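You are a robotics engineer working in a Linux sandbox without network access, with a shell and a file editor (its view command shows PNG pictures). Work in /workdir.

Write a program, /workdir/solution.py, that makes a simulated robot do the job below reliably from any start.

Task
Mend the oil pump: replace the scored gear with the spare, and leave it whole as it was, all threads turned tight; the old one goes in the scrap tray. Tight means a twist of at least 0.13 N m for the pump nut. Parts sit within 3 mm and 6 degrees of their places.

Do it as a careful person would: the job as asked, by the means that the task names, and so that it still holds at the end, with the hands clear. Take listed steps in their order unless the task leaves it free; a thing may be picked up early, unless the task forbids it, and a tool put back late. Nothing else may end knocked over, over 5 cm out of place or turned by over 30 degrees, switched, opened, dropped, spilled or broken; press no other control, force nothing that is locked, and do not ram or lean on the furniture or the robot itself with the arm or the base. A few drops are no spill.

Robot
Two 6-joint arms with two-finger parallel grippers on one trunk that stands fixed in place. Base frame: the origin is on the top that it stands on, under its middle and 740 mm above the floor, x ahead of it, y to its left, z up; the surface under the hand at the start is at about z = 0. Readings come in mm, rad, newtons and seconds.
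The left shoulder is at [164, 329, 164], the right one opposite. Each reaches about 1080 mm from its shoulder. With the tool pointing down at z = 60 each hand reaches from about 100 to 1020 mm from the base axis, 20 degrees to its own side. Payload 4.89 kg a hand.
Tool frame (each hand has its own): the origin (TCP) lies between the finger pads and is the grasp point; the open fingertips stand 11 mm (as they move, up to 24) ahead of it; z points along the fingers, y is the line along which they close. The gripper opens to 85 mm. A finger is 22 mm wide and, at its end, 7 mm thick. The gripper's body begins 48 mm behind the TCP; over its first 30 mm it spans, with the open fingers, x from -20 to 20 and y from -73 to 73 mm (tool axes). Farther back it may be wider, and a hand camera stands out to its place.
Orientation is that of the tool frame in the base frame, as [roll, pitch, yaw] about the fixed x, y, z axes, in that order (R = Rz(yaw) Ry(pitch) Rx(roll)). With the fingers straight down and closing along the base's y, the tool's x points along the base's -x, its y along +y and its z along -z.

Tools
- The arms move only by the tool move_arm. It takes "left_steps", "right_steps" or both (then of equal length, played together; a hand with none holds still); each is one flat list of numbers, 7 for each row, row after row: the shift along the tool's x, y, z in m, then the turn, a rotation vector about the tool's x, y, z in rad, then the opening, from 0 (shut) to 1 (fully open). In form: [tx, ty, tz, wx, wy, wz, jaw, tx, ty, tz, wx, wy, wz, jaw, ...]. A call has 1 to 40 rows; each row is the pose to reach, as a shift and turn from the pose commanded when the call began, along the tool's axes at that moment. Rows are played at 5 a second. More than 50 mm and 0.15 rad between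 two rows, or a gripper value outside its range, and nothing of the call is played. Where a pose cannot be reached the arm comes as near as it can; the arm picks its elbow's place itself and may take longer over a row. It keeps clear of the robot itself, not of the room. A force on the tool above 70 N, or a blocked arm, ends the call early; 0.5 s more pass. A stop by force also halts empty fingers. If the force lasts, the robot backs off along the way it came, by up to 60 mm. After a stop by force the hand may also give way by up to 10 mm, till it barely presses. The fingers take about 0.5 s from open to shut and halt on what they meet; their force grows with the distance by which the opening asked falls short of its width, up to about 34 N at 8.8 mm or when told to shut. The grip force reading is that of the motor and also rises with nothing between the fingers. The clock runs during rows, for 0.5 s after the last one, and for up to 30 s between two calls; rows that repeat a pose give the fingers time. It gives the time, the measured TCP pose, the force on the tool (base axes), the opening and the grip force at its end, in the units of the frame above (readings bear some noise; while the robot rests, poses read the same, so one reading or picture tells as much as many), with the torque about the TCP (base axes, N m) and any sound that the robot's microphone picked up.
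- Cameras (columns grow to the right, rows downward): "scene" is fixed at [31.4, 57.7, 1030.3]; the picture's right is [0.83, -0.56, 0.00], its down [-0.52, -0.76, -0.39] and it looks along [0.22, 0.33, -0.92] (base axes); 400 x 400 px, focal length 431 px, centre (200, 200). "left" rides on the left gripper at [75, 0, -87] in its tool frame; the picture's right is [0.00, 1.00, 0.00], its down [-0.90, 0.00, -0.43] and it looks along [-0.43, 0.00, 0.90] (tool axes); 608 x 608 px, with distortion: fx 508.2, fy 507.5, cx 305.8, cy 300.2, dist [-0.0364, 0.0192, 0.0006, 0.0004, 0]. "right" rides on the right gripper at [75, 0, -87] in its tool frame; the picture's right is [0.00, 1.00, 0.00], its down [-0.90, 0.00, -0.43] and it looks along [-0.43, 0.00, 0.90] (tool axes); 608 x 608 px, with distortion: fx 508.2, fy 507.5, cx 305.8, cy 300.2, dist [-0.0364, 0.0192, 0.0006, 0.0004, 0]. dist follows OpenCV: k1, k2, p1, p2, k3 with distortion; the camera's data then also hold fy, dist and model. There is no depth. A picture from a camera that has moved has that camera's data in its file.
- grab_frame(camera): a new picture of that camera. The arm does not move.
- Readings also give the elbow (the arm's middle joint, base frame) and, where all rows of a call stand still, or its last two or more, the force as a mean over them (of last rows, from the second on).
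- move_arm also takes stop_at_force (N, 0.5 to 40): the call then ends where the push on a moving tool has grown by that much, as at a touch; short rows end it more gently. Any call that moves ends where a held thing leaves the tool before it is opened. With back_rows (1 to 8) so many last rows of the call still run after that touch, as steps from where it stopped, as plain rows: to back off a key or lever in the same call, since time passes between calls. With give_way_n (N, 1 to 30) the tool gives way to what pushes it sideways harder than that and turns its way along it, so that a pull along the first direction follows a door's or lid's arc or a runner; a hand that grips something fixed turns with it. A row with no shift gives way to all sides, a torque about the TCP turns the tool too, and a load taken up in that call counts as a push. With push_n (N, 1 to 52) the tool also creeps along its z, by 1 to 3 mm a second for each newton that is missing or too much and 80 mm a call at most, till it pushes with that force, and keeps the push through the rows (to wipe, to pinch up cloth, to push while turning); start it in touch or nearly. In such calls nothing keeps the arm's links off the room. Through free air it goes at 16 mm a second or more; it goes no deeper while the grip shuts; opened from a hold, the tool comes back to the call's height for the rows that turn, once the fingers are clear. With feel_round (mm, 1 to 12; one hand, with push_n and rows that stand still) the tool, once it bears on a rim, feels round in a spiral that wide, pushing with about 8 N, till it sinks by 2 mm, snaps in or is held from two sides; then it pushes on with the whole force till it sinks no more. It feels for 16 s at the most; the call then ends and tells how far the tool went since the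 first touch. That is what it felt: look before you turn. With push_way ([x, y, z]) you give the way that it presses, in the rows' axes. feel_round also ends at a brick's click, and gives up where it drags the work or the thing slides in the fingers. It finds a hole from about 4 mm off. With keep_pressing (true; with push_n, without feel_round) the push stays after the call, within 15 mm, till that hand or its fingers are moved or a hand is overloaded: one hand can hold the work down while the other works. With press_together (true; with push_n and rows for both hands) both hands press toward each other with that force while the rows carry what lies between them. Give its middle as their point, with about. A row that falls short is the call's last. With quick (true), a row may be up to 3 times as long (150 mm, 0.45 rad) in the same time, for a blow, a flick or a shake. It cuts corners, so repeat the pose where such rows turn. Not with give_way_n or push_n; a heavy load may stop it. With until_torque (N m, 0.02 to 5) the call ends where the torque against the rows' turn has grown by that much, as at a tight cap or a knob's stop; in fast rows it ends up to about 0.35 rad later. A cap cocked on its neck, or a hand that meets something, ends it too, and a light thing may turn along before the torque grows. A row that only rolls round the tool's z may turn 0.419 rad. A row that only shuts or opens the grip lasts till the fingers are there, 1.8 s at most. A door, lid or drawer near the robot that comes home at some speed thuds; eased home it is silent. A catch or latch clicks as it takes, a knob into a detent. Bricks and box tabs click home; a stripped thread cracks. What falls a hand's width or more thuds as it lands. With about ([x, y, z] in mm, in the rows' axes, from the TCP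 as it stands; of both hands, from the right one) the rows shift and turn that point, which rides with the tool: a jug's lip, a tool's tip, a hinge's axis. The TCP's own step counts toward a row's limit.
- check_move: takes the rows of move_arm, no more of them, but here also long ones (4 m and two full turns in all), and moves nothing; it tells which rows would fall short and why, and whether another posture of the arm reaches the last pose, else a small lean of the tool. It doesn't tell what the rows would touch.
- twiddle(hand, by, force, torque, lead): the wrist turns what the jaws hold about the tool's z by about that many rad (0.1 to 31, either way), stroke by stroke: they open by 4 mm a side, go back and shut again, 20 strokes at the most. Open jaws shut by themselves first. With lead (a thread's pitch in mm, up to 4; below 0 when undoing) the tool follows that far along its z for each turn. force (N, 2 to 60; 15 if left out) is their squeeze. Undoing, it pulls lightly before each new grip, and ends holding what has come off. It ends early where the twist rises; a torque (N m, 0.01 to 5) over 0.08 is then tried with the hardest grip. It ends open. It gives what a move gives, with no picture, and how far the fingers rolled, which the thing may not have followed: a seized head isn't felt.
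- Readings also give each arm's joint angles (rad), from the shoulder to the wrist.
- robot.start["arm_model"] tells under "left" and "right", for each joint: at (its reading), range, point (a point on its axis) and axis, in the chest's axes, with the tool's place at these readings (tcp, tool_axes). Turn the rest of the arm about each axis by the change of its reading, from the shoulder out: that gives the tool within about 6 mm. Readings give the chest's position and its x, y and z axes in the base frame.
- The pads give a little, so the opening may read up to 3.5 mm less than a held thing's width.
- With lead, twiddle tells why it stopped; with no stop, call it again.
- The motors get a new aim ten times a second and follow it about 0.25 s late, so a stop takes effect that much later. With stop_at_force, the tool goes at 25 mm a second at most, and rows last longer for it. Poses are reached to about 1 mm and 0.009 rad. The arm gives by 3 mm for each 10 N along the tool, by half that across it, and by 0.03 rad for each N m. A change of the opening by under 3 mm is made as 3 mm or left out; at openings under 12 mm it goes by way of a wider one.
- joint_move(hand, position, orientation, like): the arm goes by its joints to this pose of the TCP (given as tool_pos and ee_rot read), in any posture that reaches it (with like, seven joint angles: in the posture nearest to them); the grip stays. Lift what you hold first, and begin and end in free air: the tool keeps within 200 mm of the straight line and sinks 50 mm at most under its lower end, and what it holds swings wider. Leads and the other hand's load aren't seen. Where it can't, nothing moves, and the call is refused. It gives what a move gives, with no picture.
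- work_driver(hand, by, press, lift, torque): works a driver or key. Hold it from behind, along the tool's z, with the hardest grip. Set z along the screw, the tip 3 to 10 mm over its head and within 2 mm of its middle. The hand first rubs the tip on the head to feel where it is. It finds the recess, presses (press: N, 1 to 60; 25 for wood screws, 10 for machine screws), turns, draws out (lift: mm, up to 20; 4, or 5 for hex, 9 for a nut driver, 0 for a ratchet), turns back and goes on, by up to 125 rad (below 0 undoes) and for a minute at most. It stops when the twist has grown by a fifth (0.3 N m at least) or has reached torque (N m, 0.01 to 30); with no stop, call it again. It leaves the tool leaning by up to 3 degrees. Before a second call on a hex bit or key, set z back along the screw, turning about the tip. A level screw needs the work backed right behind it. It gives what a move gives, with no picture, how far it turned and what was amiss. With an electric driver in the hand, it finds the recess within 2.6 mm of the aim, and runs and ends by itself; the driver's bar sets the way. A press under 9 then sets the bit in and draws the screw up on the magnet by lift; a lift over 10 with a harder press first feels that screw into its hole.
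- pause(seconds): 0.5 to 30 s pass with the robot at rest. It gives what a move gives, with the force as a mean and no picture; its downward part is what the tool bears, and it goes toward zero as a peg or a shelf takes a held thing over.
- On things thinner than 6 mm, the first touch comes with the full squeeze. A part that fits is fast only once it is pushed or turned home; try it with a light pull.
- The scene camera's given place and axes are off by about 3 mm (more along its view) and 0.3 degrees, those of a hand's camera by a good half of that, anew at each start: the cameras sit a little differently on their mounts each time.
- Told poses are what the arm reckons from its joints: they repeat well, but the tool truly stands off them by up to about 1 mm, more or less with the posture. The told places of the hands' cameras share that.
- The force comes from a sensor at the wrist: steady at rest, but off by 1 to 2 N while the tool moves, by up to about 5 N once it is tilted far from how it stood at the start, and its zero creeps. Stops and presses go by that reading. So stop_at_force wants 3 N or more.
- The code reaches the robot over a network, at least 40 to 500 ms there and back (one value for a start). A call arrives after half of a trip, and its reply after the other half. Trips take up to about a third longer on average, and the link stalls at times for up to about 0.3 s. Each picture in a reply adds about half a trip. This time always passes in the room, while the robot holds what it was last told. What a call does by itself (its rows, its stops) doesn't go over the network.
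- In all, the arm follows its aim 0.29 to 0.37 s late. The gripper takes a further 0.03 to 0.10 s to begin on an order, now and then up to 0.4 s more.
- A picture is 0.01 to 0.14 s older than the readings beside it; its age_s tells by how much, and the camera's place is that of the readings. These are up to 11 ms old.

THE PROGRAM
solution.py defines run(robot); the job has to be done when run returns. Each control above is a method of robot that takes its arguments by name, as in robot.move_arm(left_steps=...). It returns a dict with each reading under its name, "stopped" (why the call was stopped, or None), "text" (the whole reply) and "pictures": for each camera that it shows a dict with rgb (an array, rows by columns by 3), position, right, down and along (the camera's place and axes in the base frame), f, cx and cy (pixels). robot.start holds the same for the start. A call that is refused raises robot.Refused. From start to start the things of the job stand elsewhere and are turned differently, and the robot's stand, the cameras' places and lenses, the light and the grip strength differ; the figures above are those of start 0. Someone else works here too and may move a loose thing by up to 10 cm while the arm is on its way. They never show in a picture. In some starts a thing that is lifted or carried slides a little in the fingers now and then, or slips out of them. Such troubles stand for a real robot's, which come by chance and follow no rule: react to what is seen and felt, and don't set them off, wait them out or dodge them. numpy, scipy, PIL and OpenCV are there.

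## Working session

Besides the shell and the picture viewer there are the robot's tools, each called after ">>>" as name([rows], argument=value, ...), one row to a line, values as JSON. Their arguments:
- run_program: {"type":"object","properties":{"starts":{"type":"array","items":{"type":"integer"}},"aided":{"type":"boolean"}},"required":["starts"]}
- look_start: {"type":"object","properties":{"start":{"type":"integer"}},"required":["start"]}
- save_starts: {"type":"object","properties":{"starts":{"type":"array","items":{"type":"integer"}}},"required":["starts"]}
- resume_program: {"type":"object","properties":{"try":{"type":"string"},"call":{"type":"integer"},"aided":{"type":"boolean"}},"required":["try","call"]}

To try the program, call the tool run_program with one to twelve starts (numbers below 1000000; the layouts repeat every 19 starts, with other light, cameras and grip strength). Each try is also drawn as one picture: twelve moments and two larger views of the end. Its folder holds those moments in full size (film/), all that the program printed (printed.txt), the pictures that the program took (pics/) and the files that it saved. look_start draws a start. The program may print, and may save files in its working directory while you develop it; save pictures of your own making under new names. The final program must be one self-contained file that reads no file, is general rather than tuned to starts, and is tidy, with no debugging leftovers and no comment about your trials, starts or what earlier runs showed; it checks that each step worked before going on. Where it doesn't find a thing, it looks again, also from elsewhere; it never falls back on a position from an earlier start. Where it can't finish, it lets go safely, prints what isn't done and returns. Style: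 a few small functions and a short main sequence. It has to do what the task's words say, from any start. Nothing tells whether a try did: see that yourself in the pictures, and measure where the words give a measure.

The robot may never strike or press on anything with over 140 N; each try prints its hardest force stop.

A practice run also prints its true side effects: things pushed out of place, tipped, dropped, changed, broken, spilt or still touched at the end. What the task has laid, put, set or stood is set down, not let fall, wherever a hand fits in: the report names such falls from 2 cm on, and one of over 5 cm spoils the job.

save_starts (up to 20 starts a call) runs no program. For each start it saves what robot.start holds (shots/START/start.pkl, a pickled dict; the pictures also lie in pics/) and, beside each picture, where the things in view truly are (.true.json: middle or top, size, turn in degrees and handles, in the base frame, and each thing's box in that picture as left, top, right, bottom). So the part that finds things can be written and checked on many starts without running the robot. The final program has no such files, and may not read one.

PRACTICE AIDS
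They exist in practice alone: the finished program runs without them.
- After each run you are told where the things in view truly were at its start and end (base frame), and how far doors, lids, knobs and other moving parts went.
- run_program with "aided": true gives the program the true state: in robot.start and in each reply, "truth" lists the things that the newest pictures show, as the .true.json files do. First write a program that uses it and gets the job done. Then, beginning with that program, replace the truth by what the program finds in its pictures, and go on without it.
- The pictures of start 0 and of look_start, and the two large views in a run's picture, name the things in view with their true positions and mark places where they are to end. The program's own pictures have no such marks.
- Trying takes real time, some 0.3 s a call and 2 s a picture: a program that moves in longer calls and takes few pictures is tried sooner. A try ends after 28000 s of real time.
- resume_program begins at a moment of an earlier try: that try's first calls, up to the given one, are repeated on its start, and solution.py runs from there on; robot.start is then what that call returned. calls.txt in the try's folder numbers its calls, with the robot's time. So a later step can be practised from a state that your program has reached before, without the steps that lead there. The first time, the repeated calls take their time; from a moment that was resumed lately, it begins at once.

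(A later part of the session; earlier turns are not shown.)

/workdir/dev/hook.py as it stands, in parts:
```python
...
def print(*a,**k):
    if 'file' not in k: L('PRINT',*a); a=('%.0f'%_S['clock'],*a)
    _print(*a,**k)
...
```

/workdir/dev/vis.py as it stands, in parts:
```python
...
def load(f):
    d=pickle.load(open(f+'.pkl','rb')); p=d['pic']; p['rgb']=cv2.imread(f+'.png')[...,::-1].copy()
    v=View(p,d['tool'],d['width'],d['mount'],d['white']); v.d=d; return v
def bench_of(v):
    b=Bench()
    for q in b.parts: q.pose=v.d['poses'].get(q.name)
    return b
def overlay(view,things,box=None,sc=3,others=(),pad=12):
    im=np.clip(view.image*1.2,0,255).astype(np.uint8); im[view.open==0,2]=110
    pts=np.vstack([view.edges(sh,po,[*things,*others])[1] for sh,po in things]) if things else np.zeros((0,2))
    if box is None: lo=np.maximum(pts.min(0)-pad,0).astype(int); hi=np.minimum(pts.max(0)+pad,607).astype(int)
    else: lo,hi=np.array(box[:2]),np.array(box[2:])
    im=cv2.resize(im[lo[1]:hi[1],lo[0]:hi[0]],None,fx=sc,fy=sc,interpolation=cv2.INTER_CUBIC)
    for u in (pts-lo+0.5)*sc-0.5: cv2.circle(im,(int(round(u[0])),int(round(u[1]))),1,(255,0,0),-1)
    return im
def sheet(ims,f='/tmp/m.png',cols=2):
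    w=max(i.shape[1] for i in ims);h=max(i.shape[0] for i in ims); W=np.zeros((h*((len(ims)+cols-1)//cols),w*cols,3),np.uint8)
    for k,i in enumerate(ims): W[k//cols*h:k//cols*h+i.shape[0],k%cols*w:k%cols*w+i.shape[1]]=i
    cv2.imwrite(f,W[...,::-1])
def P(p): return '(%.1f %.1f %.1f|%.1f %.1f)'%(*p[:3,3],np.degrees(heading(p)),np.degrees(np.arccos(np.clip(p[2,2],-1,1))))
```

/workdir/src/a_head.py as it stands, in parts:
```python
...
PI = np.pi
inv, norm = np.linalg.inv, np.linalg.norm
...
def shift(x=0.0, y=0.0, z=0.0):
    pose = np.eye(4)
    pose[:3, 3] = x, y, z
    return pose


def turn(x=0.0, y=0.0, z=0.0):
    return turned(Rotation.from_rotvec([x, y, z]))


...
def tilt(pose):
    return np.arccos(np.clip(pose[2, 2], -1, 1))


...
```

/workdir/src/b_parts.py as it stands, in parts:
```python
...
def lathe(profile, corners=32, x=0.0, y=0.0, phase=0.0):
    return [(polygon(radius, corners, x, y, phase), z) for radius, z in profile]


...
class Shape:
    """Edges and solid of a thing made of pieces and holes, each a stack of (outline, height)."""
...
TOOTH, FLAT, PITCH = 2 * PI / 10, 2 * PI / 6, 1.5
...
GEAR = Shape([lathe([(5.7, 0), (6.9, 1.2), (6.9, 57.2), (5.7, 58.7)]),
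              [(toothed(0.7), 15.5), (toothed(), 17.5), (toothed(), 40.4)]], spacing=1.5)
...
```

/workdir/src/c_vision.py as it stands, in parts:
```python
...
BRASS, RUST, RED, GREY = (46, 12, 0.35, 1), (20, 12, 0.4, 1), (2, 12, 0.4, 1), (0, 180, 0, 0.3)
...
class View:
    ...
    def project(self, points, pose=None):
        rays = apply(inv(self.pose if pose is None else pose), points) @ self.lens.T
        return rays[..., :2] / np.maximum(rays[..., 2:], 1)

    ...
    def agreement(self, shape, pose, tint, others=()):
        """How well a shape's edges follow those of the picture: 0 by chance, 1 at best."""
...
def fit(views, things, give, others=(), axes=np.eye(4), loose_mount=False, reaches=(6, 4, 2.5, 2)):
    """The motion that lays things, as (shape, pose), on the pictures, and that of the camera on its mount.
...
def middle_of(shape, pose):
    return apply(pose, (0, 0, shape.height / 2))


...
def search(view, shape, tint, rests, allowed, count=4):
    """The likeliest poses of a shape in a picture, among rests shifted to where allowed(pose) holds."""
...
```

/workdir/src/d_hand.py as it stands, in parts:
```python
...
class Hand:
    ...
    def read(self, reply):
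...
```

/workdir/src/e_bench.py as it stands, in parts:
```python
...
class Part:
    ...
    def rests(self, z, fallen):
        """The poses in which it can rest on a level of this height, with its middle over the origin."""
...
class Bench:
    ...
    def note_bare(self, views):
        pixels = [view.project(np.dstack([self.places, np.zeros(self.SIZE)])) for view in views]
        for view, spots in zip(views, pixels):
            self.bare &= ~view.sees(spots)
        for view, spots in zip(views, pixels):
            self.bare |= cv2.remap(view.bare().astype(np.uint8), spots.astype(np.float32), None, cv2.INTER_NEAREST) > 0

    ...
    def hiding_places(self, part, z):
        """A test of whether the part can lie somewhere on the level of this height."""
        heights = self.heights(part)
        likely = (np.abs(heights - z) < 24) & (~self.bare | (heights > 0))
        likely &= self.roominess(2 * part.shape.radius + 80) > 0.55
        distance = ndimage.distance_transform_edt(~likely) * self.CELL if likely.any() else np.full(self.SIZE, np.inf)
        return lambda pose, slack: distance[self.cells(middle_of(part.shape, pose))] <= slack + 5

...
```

```bash
cd /workdir; grep -E "GRIP|SIGHT|lateral|PUT|twid" runs/017_start[023]/log.txt | cut -c15-250 | sed 's/log.txt://' | grep -v "PUT (.* 0\.[0-9]|" | head -70; echo; awk '$1>440 && $1<480' runs/017_start2/log.txt | cut -c1-200 | tail -22
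```

```text
0/ 185.6 #99   PUT (342.0 258.4 -0.1|-91.1 0.8) short -0.2
0/ 427.4 #238   PUT (340.2 365.3 4.2|-152.1 0.4) short 0.6
0/ 472.0 #274   SIGHT (1.6 0.0 -2.3) (0.0 -0.7 0.2)
0/ 481.8 #278   SIGHT (-0.1 -0.2 -0.4) (-0.0 -0.3 0.1)
0/ 481.8 #278   GRIP spare gear moved (0.0 0.0 0.0) (0.0 0.0 0.0) T spare (301 89 122) yaw 143.0 tilt 0 d=(0.0 0.0 0.8)
0/ 488.7 #280     lateral error (-0.4 0.3)
0/ 488.7 #280   PUT (299.5 90.1 53.8|36.4 0.4) short 24.0
0/ 492.2 #284   SIGHT (0.0 -0.2 -0.7) (-0.1 -0.6 0.2)
0/ 492.2 #284   GRIP spare gear moved (0.0 0.0 0.0) (0.0 0.0 0.0) T spare (301 89 110) yaw 148.0 tilt 0 d=(-0.1 0.3 0.3)
0/ 499.3 #286     lateral error (-0.3 -0.2)
0/ 501.8 #287   PUT (300.6 89.0 30.2|41.0 0.5) short 0.4
0/ 524.2 #306   SIGHT (-0.1 -0.2 -0.3) (-0.0 0.0 -0.0)
0/ 532.9 #310   SIGHT (-0.2 -0.1 -0.0) (0.1 -0.1 0.0)
0/ 532.9 #310   GRIP end plate moved (0.0 0.0 0.0) (0.0 -0.0 0.0) T pump end plate (300 105 121) yaw -90.0 tilt 0 d=(0.3 -0.0 0.2)
0/ 538.9 #312     lateral error (0.2 0.0)
0/ 541.4 #313   PUT (300.4 106.0 70.5|-89.9 0.2) short -0.5
0/ 564.1 #332   SIGHT (0.8 0.7 -0.7) (0.0 1.1 0.2)
0/ 572.5 #336   SIGHT (-0.6 -0.4 0.4) (0.0 -1.6 -0.2)
0/ 572.5 #336   GRIP first nut moved (0.0 0.0 0.0) (0.0 0.0 -0.0) T pump nut (299 165 117) yaw -61.0 tilt 0 d=(0.5 0.7 -0.1)
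0/ 576.2 #338     lateral error (-0.3 0.2)
0/ 578.2 #339   PUT (300.7 165.5 92.1|-60.7 0.2) short 0.3
0/ 704.4 #374        twid 0 {'hand': 'right', 'by': 12, 'lead': 1.5, 'force': 30, 'torque': 0.22} (300.1 165.4 109.5) y1.41 w 26.4 F (1.0 -0.2 1.1) Tz 0.0 the twist at the wrist rose to the torque asked for fingers rolled: 9.268
0/ 724.4 #392   SIGHT (0.4 0.0 -0.5) (0.1 0.3 0.2)
0/ 732.7 #396   SIGHT (0.0 -0.3 0.2) (0.0 -0.5 -0.2)
0/ 732.7 #396   GRIP second nut moved (0.0 0.0 0.0) (-0.0 0.0 0.0) T pump nut (300 45 117) yaw -150.0 tilt 0 d=(0.7 0.9 0.2)
0/ 736.3 #398     lateral error (0.7 0.2)
0/ 738.3 #399   PUT (300.3 46.0 91.8|-150.1 0.2) short 0.0
0/ 854.0 #438        twid 0 {'hand': 'right', 'by': 12, 'lead': 1.5, 'force': 30, 'torque': 0.22} (300.4 45.5 110.6) y0.80 w 26.4 F (1.6 0.0 0.9) Tz 0.0 the twist at the wrist rose to the torque asked for fingers rolled: 3.334 s
2/ 185.2 #97   PUT (245.8 138.8 -0.9|-91.2 0.8) short -1.1
2/ 431.4 #236   PUT (396.5 212.4 4.2|-95.5 0.1) short 0.6
2/ 549.6 #306   PUT (90.4 174.8 1.9|-103.7 0.5) short 1.8
2/ 573.4 #320   SIGHT (1.2 -0.1 -2.1) (0.2 -0.9 0.0)
2/ 584.0 #324   SIGHT (0.7 -0.3 -0.7) (0.0 -0.1 -0.0)
2/ 584.0 #324   GRIP spare gear moved (0.0 0.0 0.0) (0.0 -0.0 0.0) T spare (350 39 113) yaw 108.0 tilt 1 d=(0.1 1.0 -0.0)
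2/ 591.4 #326     lateral error (-0.4 -0.4)
2/ 593.9 #327   PUT (349.9 38.9 30.1|-72.1 0.1) short 0.3
2/ 616.8 #346   SIGHT (0.3 -0.2 -0.5) (0.0 -0.2 -0.1)
2/ 625.9 #350   SIGHT (0.0 -0.0 0.1) (0.0 0.0 0.0)
2/ 625.9 #350   GRIP end plate moved (0.0 0.0 0.0) (-0.0 0.0 0.0) T pump end plate (350 55 121) yaw -90.0 tilt 0 d=(-0.1 1.3 -0.3)
2/ 631.8 #352     lateral error (0.0 -0.4)
2/ 634.3 #353   PUT (350.1 55.3 70.6|-90.0 0.3) short -0.4
2/ 656.4 #372   SIGHT (0.7 -0.2 -0.7) (0.0 0.2 0.0)
2/ 665.1 #376   SIGHT (0.1 -0.1 0.1) (-0.0 -0.9 0.4)
2/ 665.1 #376   GRIP first nut moved (0.0 0.0 0.0) (0.0 0.0 0.0) T pump nut (350 115 118) yaw -91.0 tilt 0 d=(0.6 1.2 -0.6)
2/ 668.8 #378     lateral error (-0.0 -0.0)
2/ 670.9 #379   PUT (350.2 115.8 91.9|-90.2 0.2) short 0.1
2/ 786.5 #418        twid 0 {'hand': 'right', 'by': 12, 'lead': 1.5, 'force': 30, 'torque': 0.22} (350.2 114.9 111.4) y0.79 w 26.4 F (0.2 0.0 -0.7) Tz 0.03 the twist at the wrist rose to the torque asked for fingers rolled: 3.38
2/ 808.1 #437   SIGHT (0.1 -0.2 -0.1) (0.0 -0.3 -0.2)
2/ 816.9 #441   SIGHT (-0.5 0.1 0.3) (0.0 -0.5 -0.0)
2/ 816.9 #441   GRIP second nut moved (0.0 0.0 0.0) (-0.0 -0.0 -0.0) T pump nut (350 -5 117) yaw -150.0 tilt 0 d=(0.3 0.3 -0.3)
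2/ 820.7 #443     lateral error (0.0 0.8)
2/ 822.9 #444   PUT (350.3 -4.3 91.9|-149.8 0.2) short 0.1
2/ 938.0 #483        twid 0 {'hand': 'right', 'by': 12, 'lead': 1.5, 'force': 30, 'torque': 0.22} (350.2 -4.5 110.7) y0.83 w 26.4 F (-0.3 -0.6 0.1) Tz 0.0 the twist at the wrist rose to the torque asked for fingers rolled: 3.002
3/ 323.0 #181   PUT (270.5 -90.1 -0.3|-91.1 1.3) short -0.6
3/ 410.6 #238   PUT (390.6 315.1 4.1|-89.9 0.5) short 0.5
3/ 451.7 #274   SIGHT (1.2 -0.4 -2.7) (-0.2 -1.0 -0.4)
3/ 460.6 #278   SIGHT (0.5 -0.6 -0.3) (-0.1 -0.0 0.2)
3/ 460.6 #278   GRIP spare gear moved (0.5 -0.6 -0.3) (-0.1 -0.0 0.2) T spare (349 38 138) yaw -180.0 tilt 1 d=(1.1 -0.1 0.4)
3/ 468.8 #280     lateral error (0.6 0.1)
3/ 468.8 #280   PUT (352.0 39.5 53.8|36.4 0.4) short 24.0
3/ 472.1 #284   SIGHT (0.2 0.4 -0.4) (-0.0 -0.3 0.2)
3/ 472.1 #284   GRIP spare gear moved (0.0 0.0 0.0) (-0.0 -0.0 0.0) T spare (350 40 109) yaw -175.0 tilt 0 d=(1.1 -0.8 -0.1)
3/ 478.7 #286     lateral error (0.1 -0.3)
3/ 481.0 #287   PUT (351.3 37.7 30.3|41.1 0.4) short 0.5
3/ 501.0 #306   SIGHT (0.3 -1.0 -0.3) (-0.1 -0.3 0.1)
3/ 509.9 #310   SIGHT (-0.2 0.3 -0.5) (0.1 0.2 -0.0)
3/ 509.9 #310   GRIP end plate moved (-0.2 0.3 -0.5) (0.1 0.2 -0.0) T pump end plate (351 55 121) yaw -90.0 tilt 0 d=(-0.0 0.9 0.0)
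3/ 515.6 #312     lateral error (-0.7 0.6)
3/ 517.9 #313   PUT (350.4 55.7 71.1|-90.1 0.3) short 0.1
3/ 537.4 #332   SIGHT (-0.4 -0.5 0.6) (-0.0 -1.3 -0.4)

 455.7 #256        move 6  (368.9 258.9 358.7) y0.05 w 85.1 F (0.4 0.5 2.4) Tz 0.05 
 455.7 #257     look v034
 459.0 #259        move 8  (301.0 20.9 361.4) y0.05 w 85.1 F (-0.3 0.4 1.6) Tz 0.04 
 459.0 #260     look v035
 459.0 #260   CAND spare gear (120.9 153.4 0.0|0.0 0.0) (378.3 145.1 0.0|12.0 0.0) (233.9 -8.6 0.0|0.0 0.0) cpu 2.9
 459.0 #261     choose 11 (120.87 153.44 120.00 0.51 -0.00 0.00) w 85.0 cost 0.0 cpu 0.0
 465.5 #262        move 10  (134.0 131.8 120.7) y0.51 w 85.1 F (-0.6 0.2 -0.2) Tz 0.03 
 465.5 #263     look v036
 467.7 #264        move 4  (109.3 175.1 120.0) y0.51 w 85.1 F (-0.4 -0.2 0.4) Tz 0.01 
 467.7 #265     look v037
 467.7 #265     settle spare gear 1 0.50 (119.6 152.4 0.0|2.4 0.0)
 467.7 #265     settle spare gear 2 0.46 (119.5 152.8 -0.3|2.8 0.1)
 467.7 #265   INSPECT spare gear True (119.5 152.8 0.0|2.8 0.0) T spare (120 152 29) yaw 74.0 tilt 0 d=(-0.5 0.8 0.3) cpu 0.5
 467.7 #266     choose 24 (119.48 152.85 68.00 0.83 -0.00 0.00) w 14 cost 0.0 cpu 0.0
 471.1 #267        move 5  (119.2 152.9 123.0) y0.84 w 31.4 F (-0.4 0.6 0.2) Tz 0.0 
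 471.1 #268     look v038
 471.1 #268     settle spare gear 1 0.50 (119.7 152.4 0.0|2.6 0.0)
 472.6 #269        move 1  (119.6 152.1 112.7) y0.84 w 31.4 F (-0.1 0.9 -0.3) Tz 0.02 
 475.9 #270        move 12 {'stop_at_force': 7} (120.1 152.2 67.4) y0.84 w 31.4 F (0.6 0.2 0.9) Tz 0.02 
 477.5 #271        move 2  (120.1 152.2 67.3) y0.84 w 0.0 F (0.6 0.1 0.7) Tz 0.02 
 477.5 #271 PRINT Trouble: the fingers missed the spare gear
 479.0 #272        move 2  (120.1 152.2 67.3) y0.84 w 16.8 F (0.3 0.3 0.8) Tz 0.01 
```

```bash
cd /workdir; sed -n '/STEP fit_spare/,/PRINT/p' runs/017_start5/log.txt | grep -E "CAND|INSPECT|PRINT|PICK|look|spare gear 2 0.[2-9]" | cut -c1-200 | head -50; grep -n "heard\|PRINT" runs/017_start5/log.txt | cut -c1-200 | head -5; grep -E "PUT|PICK" runs/017_start5/log.txt | cut -c1-150
```

```text
 418.8 #250     look v032
 424.9 #254     look v033
 427.6 #257     look v034
 430.5 #260     look v035
 430.5 #260   CAND spare gear (351.9 224.5 -0.0|-18.0 0.0) (293.3 39.8 -0.0|0.0 0.0) (286.6 177.7 -0.0|-18.0 0.0) cpu 3.0
 436.9 #263     look v036
 438.7 #265     look v037
 438.7 #265   INSPECT spare gear False None  cpu 6.9
 448.2 #268     look v038
 450.1 #270     look v039
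 450.1 #270   INSPECT spare gear False None  cpu 7.3
 459.4 #273     look v040
 461.2 #275     look v041
 461.2 #275   INSPECT spare gear False None  cpu 7.3
 472.6 #279     look v042
 475.3 #282     look v043
 478.7 #285     look v044
 478.7 #285   CAND spare gear (352.5 132.8 18.4|180.0 90.0) (312.9 -101.8 18.4|-90.0 90.0) (273.6 56.3 87.4|180.0 90.0) cpu 16.5
 498.7 #288     look v045
 500.5 #290     look v046
 500.5 #290     settle spare gear 2 0.30 (341.2 191.0 21.2|21.4 90.9)
 500.5 #290     settle spare gear 2 0.23 (358.7 127.3 28.1|-162.0 90.7)
 500.5 #290   INSPECT spare gear False None  cpu 7.6
 511.2 #293     look v047
 513.0 #295     look v048
 513.0 #295   INSPECT spare gear False None  cpu 7.5
 522.7 #298     look v049
 524.5 #300     look v050
 524.5 #300   INSPECT spare gear False None  cpu 10.5
 524.5 #300 PRINT Trouble: the spare gear is nowhere to be seen
607: 524.5 #300 PRINT Trouble: the spare gear is nowhere to be seen
934: 644.7 #354 PRINT Trouble: the spare gear is nowhere to be seen
1260: 763.1 #407 PRINT Trouble: the spare gear is nowhere to be seen
1600: 884.5 #462 PRINT Trouble: the spare gear is nowhere to be seen
1939:1006.1 #516 PRINT Trouble: the spare gear is nowhere to be seen
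  54.9 #32   PICK first nut (248.5 44.7 83.3|89.6 0.0) T pump nut (250 45 90) yaw -90.0 tilt 0 d=(-1.5 -0.3 0.8) w 16.8
 174.7 #97   PUT (341.6 -17.8 1.1|29.5 0.9) short 1.0
 196.3 #114   PICK second nut (248.9 165.3 82.4|89.9 0.0) T pump nut (250 165 90) yaw -90.0 tilt 0 d=(-1.1 0.3 -0.1) w 17.1
 316.5 #179   PUT (137.4 162.1 -0.3|31.7 0.3) short -0.3
 339.5 #196   PICK end plate (248.6 105.3 70.6|90.0 0.0) T pump end plate (250 105 81) yaw -90.0 tilt 0 d=(-1.4 0.3 0.4) w 56.0
 352.5 #201   PUT (126.5 41.7 0.1|90.0 0.0) short -0.1
 389.0 #231   PICK scored gear (248.2 87.9 30.6|72.0 0.0) T scored gear (250 88 59) yaw -72.0 tilt 0 d=(-1.8 -0.1 0.9) w 13.9
 404.9 #236   PUT (289.5 367.7 4.5|59.2 0.3) short 0.9
```

View /workdir/runs/017_start5/film.png

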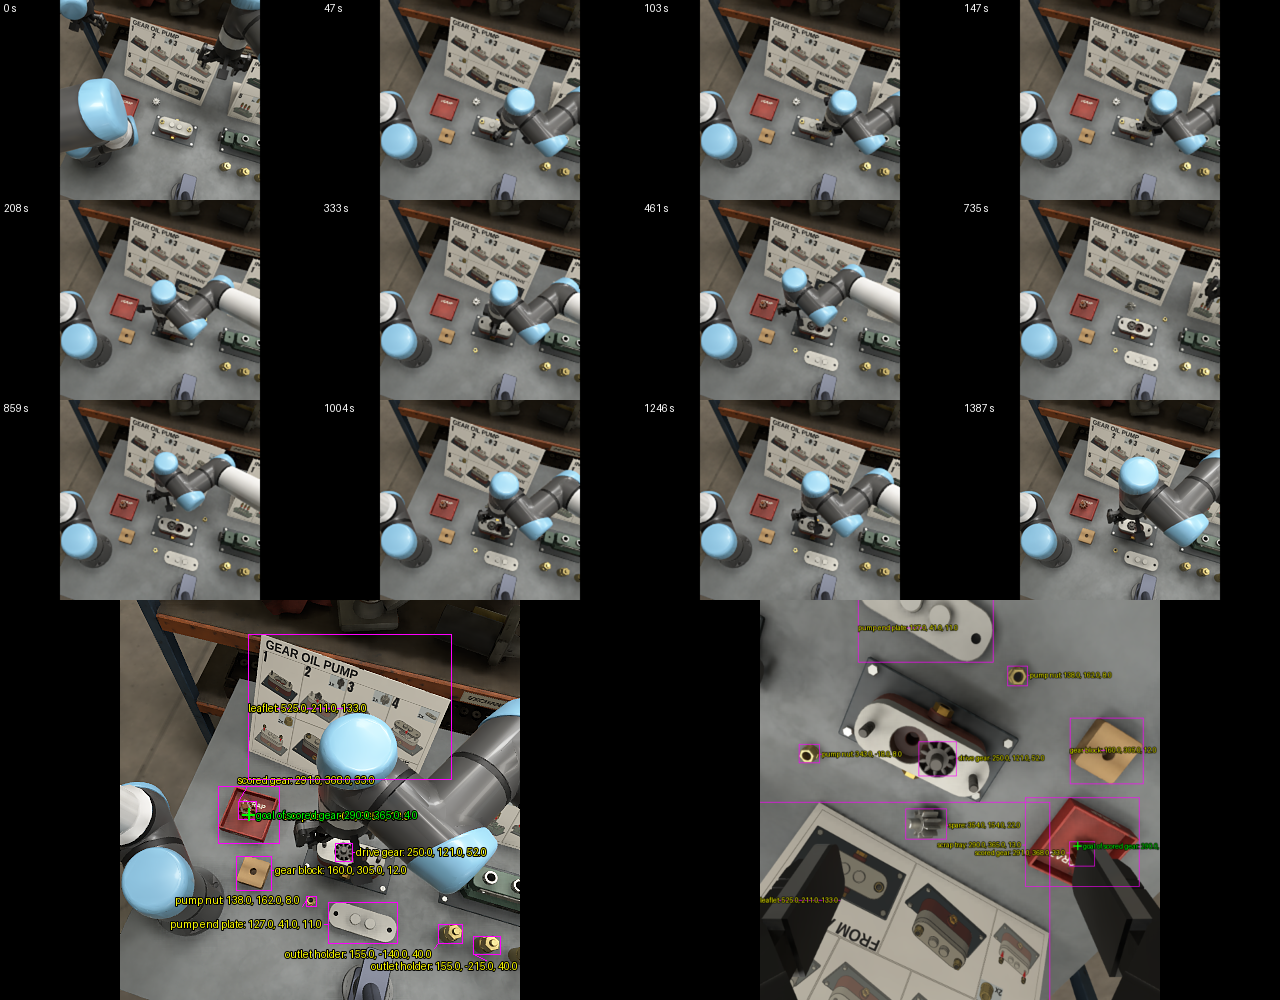

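```bash
cd /workdir; python3 - <<'E'
exec(open('/workdir/dev/vis.py').read())
ims=[]
for n in ('v035','v036','v037','v045','v046'):
    v=load('runs/017_start5/'+n)
    t=[t for t in v.d['truth'] if t['name']=='spare']
    print(n,[(x['centre'],x.get('yaw'),x.get('tilt'),x.get('size')) for x in t])
    if n!='v035': ims.append(np.clip(v.image*1.2,0,255).astype(np.uint8))
sheet(ims,cols=2)
E
awk '$1>430 && $1<439' runs/017_start5/log.txt | grep -v settle | cut -c1-200; awk '$1>500 && $1<501' runs/017_start5/log.txt | grep "gear 2" | cut -c14-200
```

```text
v035 [([353.0, 226.0, 29.0], 123.0, 0, [39.0, 38.0, 58.0])]
v036 [([354.0, 154.0, 22.0], -55.0, 124, [39.0, 38.0, 58.0])]
v037 [([354.0, 154.0, 22.0], -55.0, 124, [39.0, 38.0, 58.0])]
v045 [([354.0, 154.0, 22.0], -55.0, 124, [39.0, 38.0, 58.0])]
v046 [([354.0, 154.0, 22.0], -55.0, 124, [39.0, 38.0, 58.0])]
 430.5 #259        move 8  (301.2 21.0 362.8) y0.05 w 85.3 F (1.7 0.4 1.6) Tz 0.02 
 430.5 #260     look v035
 430.5 #260   CAND spare gear (351.9 224.5 -0.0|-18.0 0.0) (293.3 39.8 -0.0|0.0 0.0) (286.6 177.7 -0.0|-18.0 0.0) cpu 3.0
 430.5 #261     choose 11 (351.87 224.53 120.00 0.51 -0.00 0.00) w 85.0 cost 0.0 cpu 0.0
 436.9 #262        move 10  (365.1 202.5 120.1) y0.51 w 85.3 F (-0.3 -0.8 1.3) Tz 0.0 
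 436.9 #263     look v036
 438.7 #264        move 4  (339.7 246.6 119.9) y0.51 w 85.3 F (0.0 -0.4 0.6) Tz -0.01 
 438.7 #265     look v037
 438.7 #265   INSPECT spare gear False None  cpu 6.9
 438.7 #266     choose 11 (293.31 39.77 120.00 0.51 -0.00 0.00) w 85.0 cost 0.0 cpu 0.0
   settle spare gear 2 0.14 (361.4 135.0 20.4|-176.7 90.4)
   settle spare gear 2 0.11 (351.1 122.0 14.5|176.2 86.5)
   settle spare gear 2 0.14 (348.8 131.2 15.4|74.8 88.4)
   settle spare gear 2 -0.03 (347.6 154.8 -1.9|-4.9 1.0)
   settle spare gear 2 -0.01 (377.9 136.0 -0.5|-8.3 2.9)
   settle spare gear 2 -0.00 (347.5 137.2 -0.8|-13.0 2.4)
   settle spare gear 2 0.30 (341.2 191.0 21.2|21.4 90.9)
   settle spare gear 2 0.13 (319.4 181.7 20.7|39.0 93.2)
   settle spare gear 2 0.06 (358.4 119.8 18.1|-174.1 87.0)
   settle spare gear 2 -0.03 (345.1 133.1 13.8|-13.0 1.7)
   settle spare gear 2 -0.02 (371.5 133.9 14.8|-3.7 0.4)
   settle spare gear 2 0.00 (333.5 131.9 12.5|-18.4 1.3)
   settle spare gear 2 0.23 (358.7 127.3 28.1|-162.0 90.7)
   settle spare gear 2 0.15 (320.5 180.6 32.8|46.9 92.8)
   settle spare gear 2 0.14 (333.6 189.5 31.8|39.8 91.3)
   settle spare gear 2 -0.00 (330.1 129.2 26.0|-19.9 0.4)
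   settle spare gear 2 0.03 (342.5 129.1 27.1|-11.9 3.6)
   settle spare gear 2 0.04 (330.9 141.8 28.2|5.7 1.2)
   settle spare gear 2 0.03 (355.7 126.6 41.9|-150.9 88.8)
   settle spare gear 2 0.06 (337.5 186.0 39.9|29.7 88.9)
   settle spare gear 2 0.06 (366.5 117.4 44.0|-143.1 92.2)
```

View /tmp/m.png

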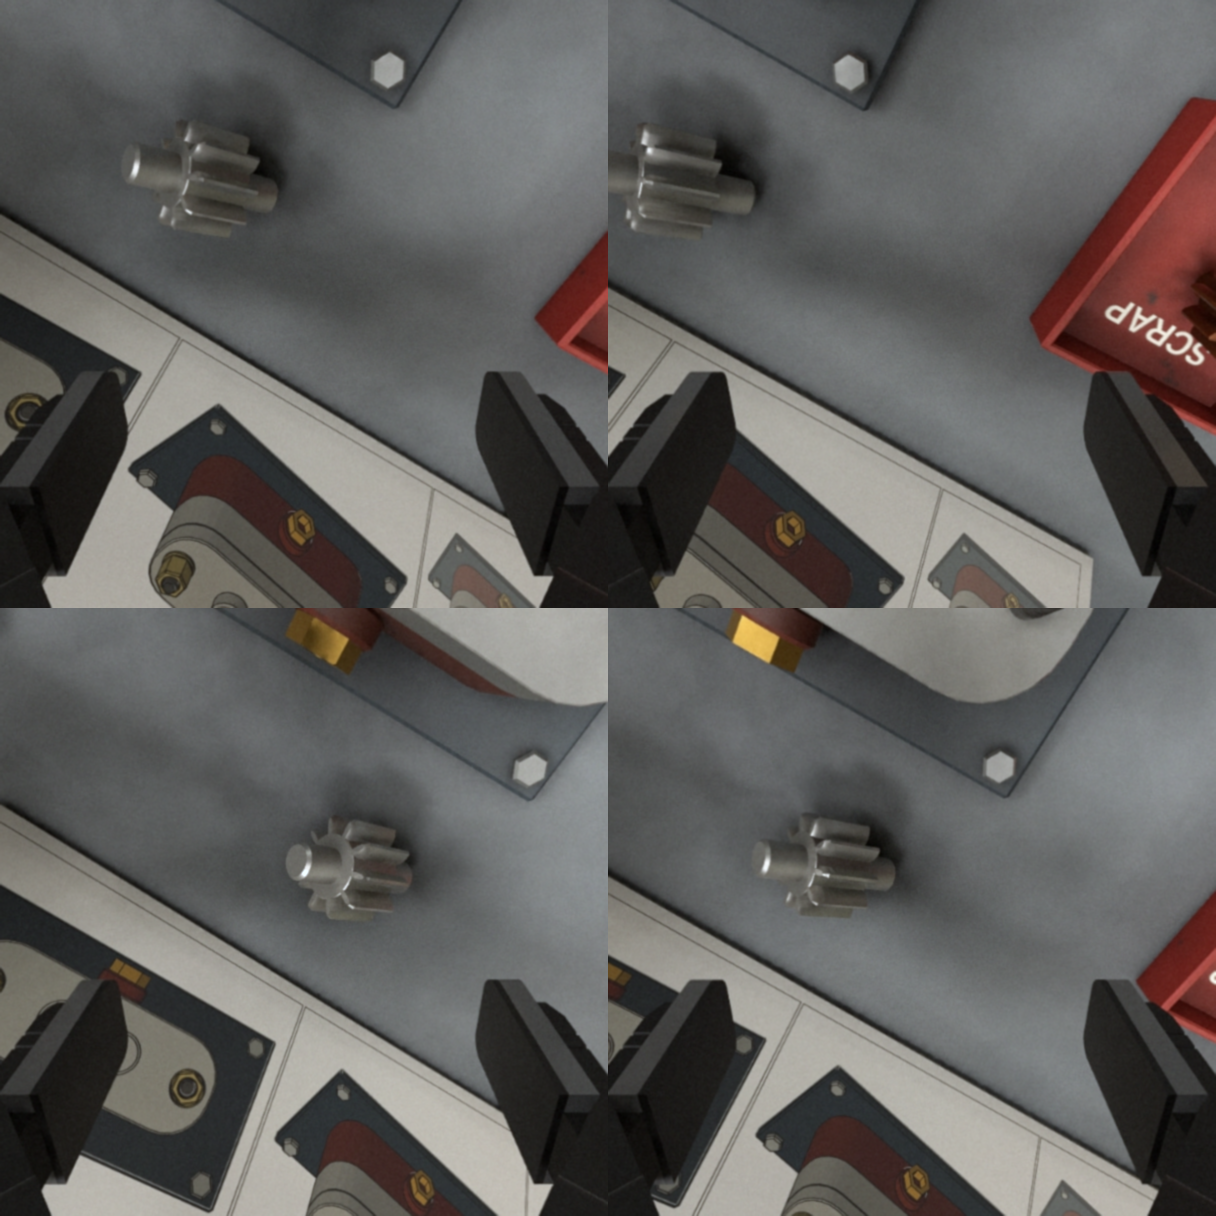

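```bash
cd /workdir; awk '$1>478 && $1<574' runs/017_start2/log.txt | grep -vE "look|settle spare gear 1|gear 2 (-|0\.[01])" | cut -c1-190 | tail -42; python3 - <<'E'
exec(open('/workdir/dev/vis.py').read())
import cProfile,pstats
v=load('runs/017_start5/v042'); b=bench_of(v); b.note_bare([v])
pr=cProfile.Profile(); pr.enable()
r=search(v,GEAR,GREY,b.spare.rests(0,True)[::2],b.hiding_places(b.spare,0))
pr.disable(); pstats.Stats(pr).sort_stats('tottime').print_stats(6)
E
```

```text
 487.1 #277        move 8  (140.4 140.3 119.9) y1.03 w 85.1 F (0.0 0.8 0.0) Tz 0.03 
 489.2 #279        move 4  (98.5 165.1 120.6) y1.03 w 85.1 F (0.2 0.2 -0.1) Tz 0.03 
 489.2 #280   INSPECT spare gear False (119.7 152.4 0.0|2.6 0.0) T spare (144 230 19) yaw 160.0 tilt 90 d=(-24.3 -77.6 10.3) cpu 4.9
 495.6 #281        move 2  (98.7 165.0 120.6) y1.03 w 85.1 F (-0.3 0.2 -0.3) Tz 0.03 
 499.3 #283        move 13  (289.8 159.9 419.7) y0.05 w 85.1 F (0.0 0.3 1.1) Tz 0.02 
 502.1 #286        move 6  (368.8 259.4 359.2) y0.05 w 85.1 F (0.2 0.6 2.1) Tz 0.07 
 505.4 #289        move 8  (300.2 20.8 362.2) y0.05 w 85.1 F (0.6 0.2 1.5) Tz 0.04 
 505.4 #290   CAND spare gear (157.5 256.7 18.4|-15.0 90.0) (343.2 79.8 69.0|-18.0 0.0) (355.9 108.3 69.0|12.0 0.0) cpu 16.6
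 505.4 #291     choose 11 (149.95 228.36 120.00 0.51 -0.00 0.00) w 85.0 cost 0.0 cpu 0.0
 525.7 #292        move 10  (162.5 206.6 120.0) y0.51 w 85.1 F (0.1 0.5 0.4) Tz 0.05 
 527.8 #294        move 4  (137.0 250.1 120.2) y0.51 w 85.1 F (-0.5 -0.3 -0.8) Tz 0.04 
 527.8 #295     settle spare gear 2 0.49 (154.4 258.3 19.4|-25.9 88.3)
 527.8 #295     settle spare gear 2 0.50 (154.4 258.2 19.3|-26.9 88.0)
 527.8 #295   INSPECT spare gear True (154.4 258.2 19.3|-26.9 88.0) T spare (144 230 19) yaw 160.0 tilt 90 d=(0.1 0.8 1.3) cpu 0.7
 527.8 #296     choose 316 (141.64 223.97 29.45 1.20 -0.75 0.01) w 38 cost 1.0 cpu 0.1
 533.1 #297        move 13  (129.3 188.1 69.3) y1.21 w 55.1 F (0.6 0.4 -2.5) Tz 0.07 
 534.7 #299        move 1  (131.0 192.9 62.7) y1.22 w 55.1 F (-0.3 -0.1 -2.2) Tz -0.01 
 538.2 #300        move 13 {'stop_at_force': 7} (141.5 221.5 30.2) y1.22 w 55.1 F (-0.3 -0.2 -2.2) Tz 0.02 
 540.3 #301        move 2  (141.5 221.4 30.2) y1.22 w 39.3 F (-0.3 0.2 -1.6) Tz 0.01 
 540.3 #301   PICK spare gear (153.7 256.0 19.3|-26.1 88.0) T spare (144 230 19) yaw 160.0 tilt 90 d=(-0.2 -1.6 1.3) w 39.3
 540.3 #302     choose 66 (95.09 182.28 36.95 1.02 0.80 0.00) w 39.3 cost 0.7 cpu 0.0
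 542.3 #303        move 4 {'stop_at_force': 20} (141.6 222.1 48.8) y1.22 w 39.3 F (0.5 0.3 -4.0) Tz 0.04 
 546.1 #304        move 14  (95.1 182.3 50.3) y1.08 w 39.3 F (-0.2 0.1 2.1) Tz 0.11 
 547.4 #305        move 2 {'stop_at_force': 7} (95.1 182.3 42.5) y1.08 w 39.3 F (-0.7 -0.6 1.8) Tz 0.12 
 549.6 #306        move 11 {'stop_at_force': 4} (95.6 183.3 38.8) y1.08 w 39.3 F (-0.9 0.2 3.3) Tz 0.17 stopped in row 7 (right hand): the force on the tool changed by as much as was asked; 
 549.6 #306   PUT (90.4 174.8 1.9|-103.7 0.5) short 1.8
 551.0 #307        move 2  (95.5 183.3 38.7) y1.08 w 56.8 F (-0.3 0.0 4.0) Tz 0.12 
 552.3 #308        move 2  (95.2 182.8 88.6) y1.08 w 56.8 F (-0.8 0.0 3.4) Tz 0.13 
 552.3 #309     choose 11 (90.51 175.03 120.00 1.03 -0.00 0.00) w 85.0 cost 0.0 cpu 0.0
 555.2 #310        move 8  (111.6 162.6 120.1) y1.04 w 85.1 F (0.3 0.0 -0.7) Tz 0.01 
 557.4 #312        move 4  (69.6 187.2 119.7) y1.03 w 85.1 F (0.9 -0.4 0.1) Tz 0.05 
 557.4 #313     settle spare gear 2 0.41 (90.4 175.0 0.4|-103.1 0.3)
 557.4 #313     settle spare gear 2 0.41 (90.4 175.0 0.4|4.8 0.3)
 557.4 #313   INSPECT spare gear True (90.4 175.0 0.0|-103.1 0.0) T spare (91 175 29) yaw 77.0 tilt 0 d=(-0.6 0.0 0.4) cpu 7.0
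 557.4 #314     choose 24 (90.41 175.01 68.00 0.82 -0.00 0.00) w 14 cost 0.0 cpu 0.0
 567.0 #315        move 4  (90.2 175.2 123.2) y0.82 w 31.4 F (-0.4 0.6 -0.3) Tz 0.03 
 568.6 #317        move 1  (89.9 175.7 113.1) y0.82 w 31.4 F (-0.3 0.7 -0.6) Tz 0.03 
 571.9 #318        move 12 {'stop_at_force': 7} (89.9 175.4 68.4) y0.82 w 31.4 F (0.0 0.3 0.1) Tz 0.04 
 573.4 #319        move 2  (89.9 175.3 68.4) y0.82 w 13.9 F (-0.2 -0.2 0.6) Tz 0.04 
 573.4 #319   PICK spare gear (90.3 175.3 0.0|-103.0 0.0) T spare (91 175 29) yaw 77.0 tilt 0 d=(-0.7 0.3 0.4) w 13.9
 573.4 #320   SIGHT (1.2 -0.1 -2.1) (0.2 -0.9 0.0)
 573.4 #321     choose 10 (350.47 39.39 98.20 1.36 0.00 0.00) w 13.9 cost 2.9 cpu 0.0
         960270 function calls (960266 primitive calls) in 4.728 seconds

   Ordered by: internal time
   List reduced from 210 to 6 due to restriction <6>

   ncalls  tottime  percall  cumtime  percall filename:lineno(function)
     3384    1.408    0.000    2.474    0.001 <string>:97(hides)
     3384    0.473    0.000    3.302    0.001 <string>:104(shown_from)
     3384    0.438    0.000    4.612    0.001 <string>:157(probe)
    27084    0.430    0.000    0.430    0.000 {method 'reduce' of 'numpy.ufunc' objects}
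     3384    0.355    0.000    0.929    0.000 <string>:93(cells)
```

```bash
cd /workdir; grep -B8 "INSPECT spare gear True (154" runs/017_start2/log.txt | grep look; python3 - <<'E'
exec(open('/workdir/dev/vis.py').read())
import re
ims=[]
def tp(t,roll=0):
    return t
n=[l.split()[-1] for l in open('runs/017_start2/log.txt') if 'look' in l and 525<float(l.split()[0])<534]
print(n)
vs=[load('runs/017_start2/'+k) for k in n]
p=vs[2].d['poses']['spare gear']
for v in (vs[0],vs[2]):
    px=v.project(middle_of(GEAR,p)).astype(int); b=(px[0]-100,px[1]-100,px[0]+100,px[1]+100)
    ims+=[overlay(v,[],b,3),overlay(v,[(GEAR,p)],b,3)]
sheet(ims,cols=2)
E
```

```text
 525.7 #293     look v045
 527.8 #295     look v046
['v045', 'v046', 'v047']
```

View /tmp/m.png

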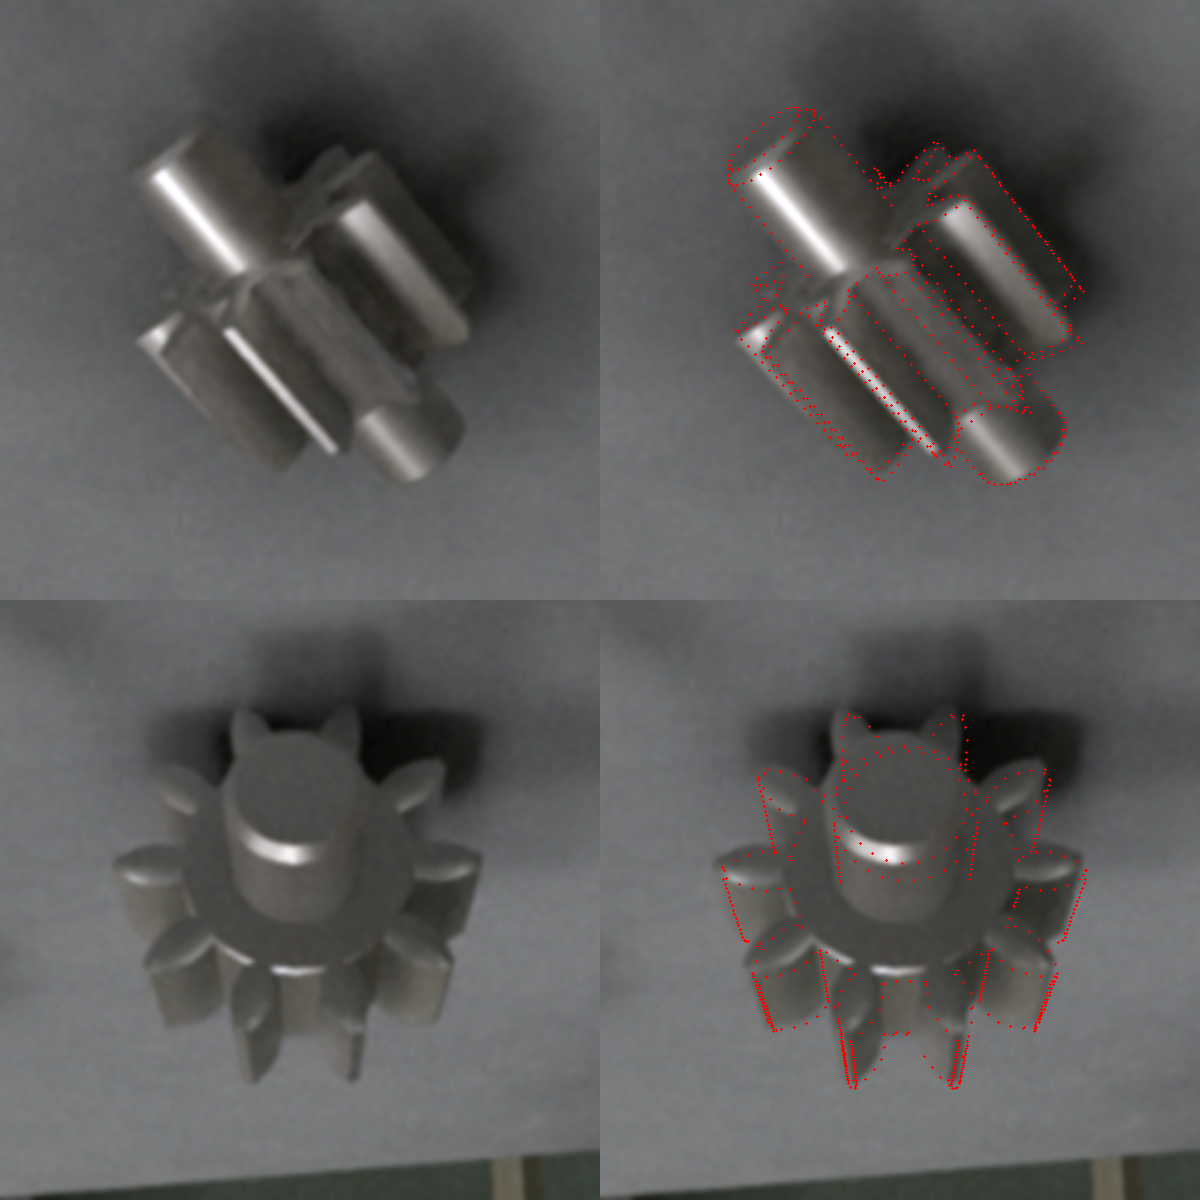

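```bash
cd /workdir; nproc; cat > dev/t7.py <<'E'
exec(open('/workdir/dev/vis.py').read())
from multiprocessing import Pool
def gear(q):
    def tooth(slim):
        fl=np.array([(q['root'],q['w0']),(14.8,q['w1']),(17.2,q['w2']),(q['tip'],q['w3'])])*(1,1-slim)
        t=np.vstack([fl*(1,-1),fl[::-1]]); return np.vstack([t@turn(z=k*TOOTH)[:2,:2].T for k in range(10)])
    r,c,H=q['r'],q['c'],q['H']
    return Shape([lathe([(r-c,0),(r,c),(r,H-c),(r-c,H)]),[(tooth(q['s0']),q['z0']),(tooth(0),q['z0']+q['c0']),(tooth(0),q['z1']-q['c1']),(tooth(q['s1']),q['z1'])]],spacing=1.5)
sets=[]
def pairs(run):
    last=[]
    for l in open(run+'/log.txt'):
        w=l.split()
        if w[2]=='look': last=(last+[w[3]])[-2:]
        if w[2]=='INSPECT' and w[3]=='spare' and w[5]=='True': yield run,last,l
import re
for run in ['runs/017_start0','runs/017_start2','runs/017_start3','runs/016_start1','runs/016_start5']:
    seen=set()
    for run,last,l in pairs(run):
        nx=load(run+'/v%03d'%(int(last[1][1:])+1)); p=nx.d['poses']['spare gear']
        k=tuple((p[:3,3]/10).round())
        if k in seen or p[2,3]>25: continue
        seen.add(k); sets.append(([load(run+'/'+n) for n in last],p))
vs=[load('runs/017_start5/'+n) for n in ('v045','v046')]
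best=max(((lambda h:h[0])(h:=search(vs[0],GEAR,GREY,[shift(z=22)@turn(z=y)@turn(y=2.165)@turn(z=TOOTH/2)@shift(z=-29.3) for y in np.arange(48)*PI/24],lambda p,s:norm(middle_of(GEAR,p)[:2]-(354,154))<20+s,1)),),key=score_of)
sets.append((vs,best[1]))
sets.append(([load('runs/017_start2/'+n) for n in ('v045','v046','v047')],sets[2][1]) if tilt(sets[2][1])>1 else sets[-1])
def ev(q,show=False):
    G=gear(q); out=[]
    for vs,p in sets:
        p=fit(vs,[(G,p)],(3,3,3,.05,.05,.05))[0]@p
        out.append(np.mean([v.agreement(G,p,GREY) for v in vs]))
        if show:
            f=p@shift(z=(q['z0']+q['z1'])/2)@turn(x=PI)@shift(z=-(q['z0']+q['z1'])/2); f=fit(vs,[(G,f)],(3,3,3,.05,.05,.05))[0]@f
            print(P(p),'%.2f'%out[-1],'flipped %.2f'%np.mean([v.agreement(G,f,GREY) for v in vs]))
    return np.mean(out)
q=dict(root=12.1,w0=1.6,w1=2.3,w2=1.6,w3=.5,tip=19.2,r=6.9,c=1.2,H=58.4,z0=15.5,z1=40.4,c0=2,c1=.6,s0=.7,s1=.3)
if __name__=='__main__':
  print(ev(q,True))
  with Pool(4) as pool:
    for it in range(3):
        for k in q:
            st={'s0':.2,'s1':.2,'H':.5,'z0':.6,'z1':.6,'c0':.6,'c1':.5}.get(k,.2)
            c=[dict(q,**{k:round(q[k]+d*st,2)}) for d in (-2,-1,0,1,2)]; c=[x for x in c if x[k]>0.05 and max(x['s0'],x['s1'])<.96]
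            r=pool.map(ev,c); q=c[int(np.argmax(r))]
        print(max(r),q,flush=True)
  ev(q,True)
E
OMP_NUM_THREADS=1 timeout 570 python3 dev/t7.py
```

```text
2Traceback (most recent call last):
  File "/workdir/dev/t7.py", line 20, in <module>
    nx=load(run+'/v%03d'%(int(last[1][1:])+1)); p=nx.d['poses']['spare gear']
  File "<string>", line 4, in load
FileNotFoundError: [Errno 2] No such file or directory: 'runs/016_start1/v063.pkl'
```

```bash
cd /workdir; sed -i "s|        nx=load(run|        if not glob.glob(run+'/v%03d.pkl'%(int(last[1][1:])+1)): continue\n        nx=load(run|; s/Pool(4)/Pool(2)/; s/range(3):/range(2):/" dev/t7.py; OMP_NUM_THREADS=1 timeout 570 python3 dev/t7.py
```

```text
(91.5 253.5 0.9|-11.5 0.2) 0.59 flipped 0.56
(119.3 152.7 0.3|2.8 0.1) 0.54 flipped 0.51
(154.4 258.2 19.4|-24.9 88.6) 0.52 flipped 0.46
(90.4 175.0 1.0|-103.1 0.4) 0.47 flipped 0.47
(365.6 206.1 -0.0|-0.4 0.3) 0.55 flipped 0.52
(243.7 122.7 1.2|4.6 0.4) 0.61 flipped 0.56
(206.0 86.3 18.8|3.5 90.2) 0.57 flipped 0.48
(350.2 225.8 0.7|-21.3 0.4) 0.55 flipped 0.51
(354.6 130.6 39.0|-114.1 124.6) 0.51 flipped 0.48
(154.6 258.4 19.2|-20.8 89.7) 0.53 flipped 0.45
0.5450254688044331
0.5972624087521725 {'root': 12.1, 'w0': 1.8, 'w1': 2.3, 'w2': 1.8, 'w3': 0.5, 'tip': 19.6, 'r': 6.7, 'c': 1.2, 'H': 58.4, 'z0': 16.1, 'z1': 40.4, 'c0': 0.8, 'c1': 0.6, 's0': 0.7, 's1': 0.1}
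0.5995947508851399 {'root': 12.1, 'w0': 1.8, 'w1': 2.3, 'w2': 1.8, 'w3': 0.5, 'tip': 19.6, 'r': 6.7, 'c': 1.2, 'H': 58.9, 'z0': 16.1, 'z1': 40.4, 'c0': 0.8, 'c1': 0.1, 's0': 0.9, 's1': 0.1}
(92.3 253.9 0.1|-11.6 0.9) 0.66 flipped 0.58
(120.3 153.1 -0.7|2.7 0.9) 0.60 flipped 0.53
(154.7 258.6 18.5|-24.6 88.6) 0.56 flipped 0.52
(90.8 175.8 0.0|-103.3 1.2) 0.55 flipped 0.51
(366.4 206.6 -0.8|-0.3 0.8) 0.64 flipped 0.55
(244.6 122.9 0.5|4.4 1.0) 0.67 flipped 0.58
(205.8 86.8 18.8|8.3 90.6) 0.60 flipped 0.56
(351.1 226.3 0.0|-21.1 0.9) 0.62 flipped 0.52
(354.8 130.7 38.5|-113.6 125.1) 0.53 flipped 0.49
(154.8 258.7 18.5|-23.8 88.8) 0.57 flipped 0.51
```

```bash
cd /workdir; python3 - <<'E'
exec(open('/workdir/dev/vis.py').read())
ims=[]
for f,m in (('017_start5/v045',(354,154,22)),('017_start5/v037',(354,154,22)),('016_start1/v053',None),('016_start1/v054',None),('017_start2/v046',(144,230,19)),('017_start5/v036',(354,154,22))):
    v=load('runs/'+f)
    if m is None: m=[t['centre'] for t in v.d['truth'] if t['name']=='spare'][0]
    px=np.clip(v.project(np.array(m,float)).astype(int),85,520); b=(px[0]-85,px[1]-85,px[0]+85,px[1]+85)
    v.image=v.image*1.4; ims+=[overlay(v,[],b,3)]
sheet(ims,cols=3)
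E
python3 - <<'E'
import json,glob
for f in glob.glob('/workdir/shots/3/pics/*right*.true.json')+glob.glob('/workdir/shots/3/pics/*scene*.true.json'):
    d=json.load(open(f)); 
    for t in (d if isinstance(d,list) else d.get('things',d.values())):
        if 'spare' in str(t)[:60]: print(t)
E
```

```text
{'name': 'spare', 'centre': [365.0, 206.0, 29.0], 'size': [39.0, 38.0, 58.0], 'yaw': 144.0, 'tilt': 0, 'foot_top_z': [0.0, 58.0], 'box': [560, 102, 616, 155]}
{'name': 'spare', 'centre': [365.0, 206.0, 29.0], 'size': [39.0, 38.0, 58.0], 'yaw': 144.0, 'tilt': 0, 'foot_top_z': [0.0, 58.0], 'box': [189, 242, 209, 265]}
```

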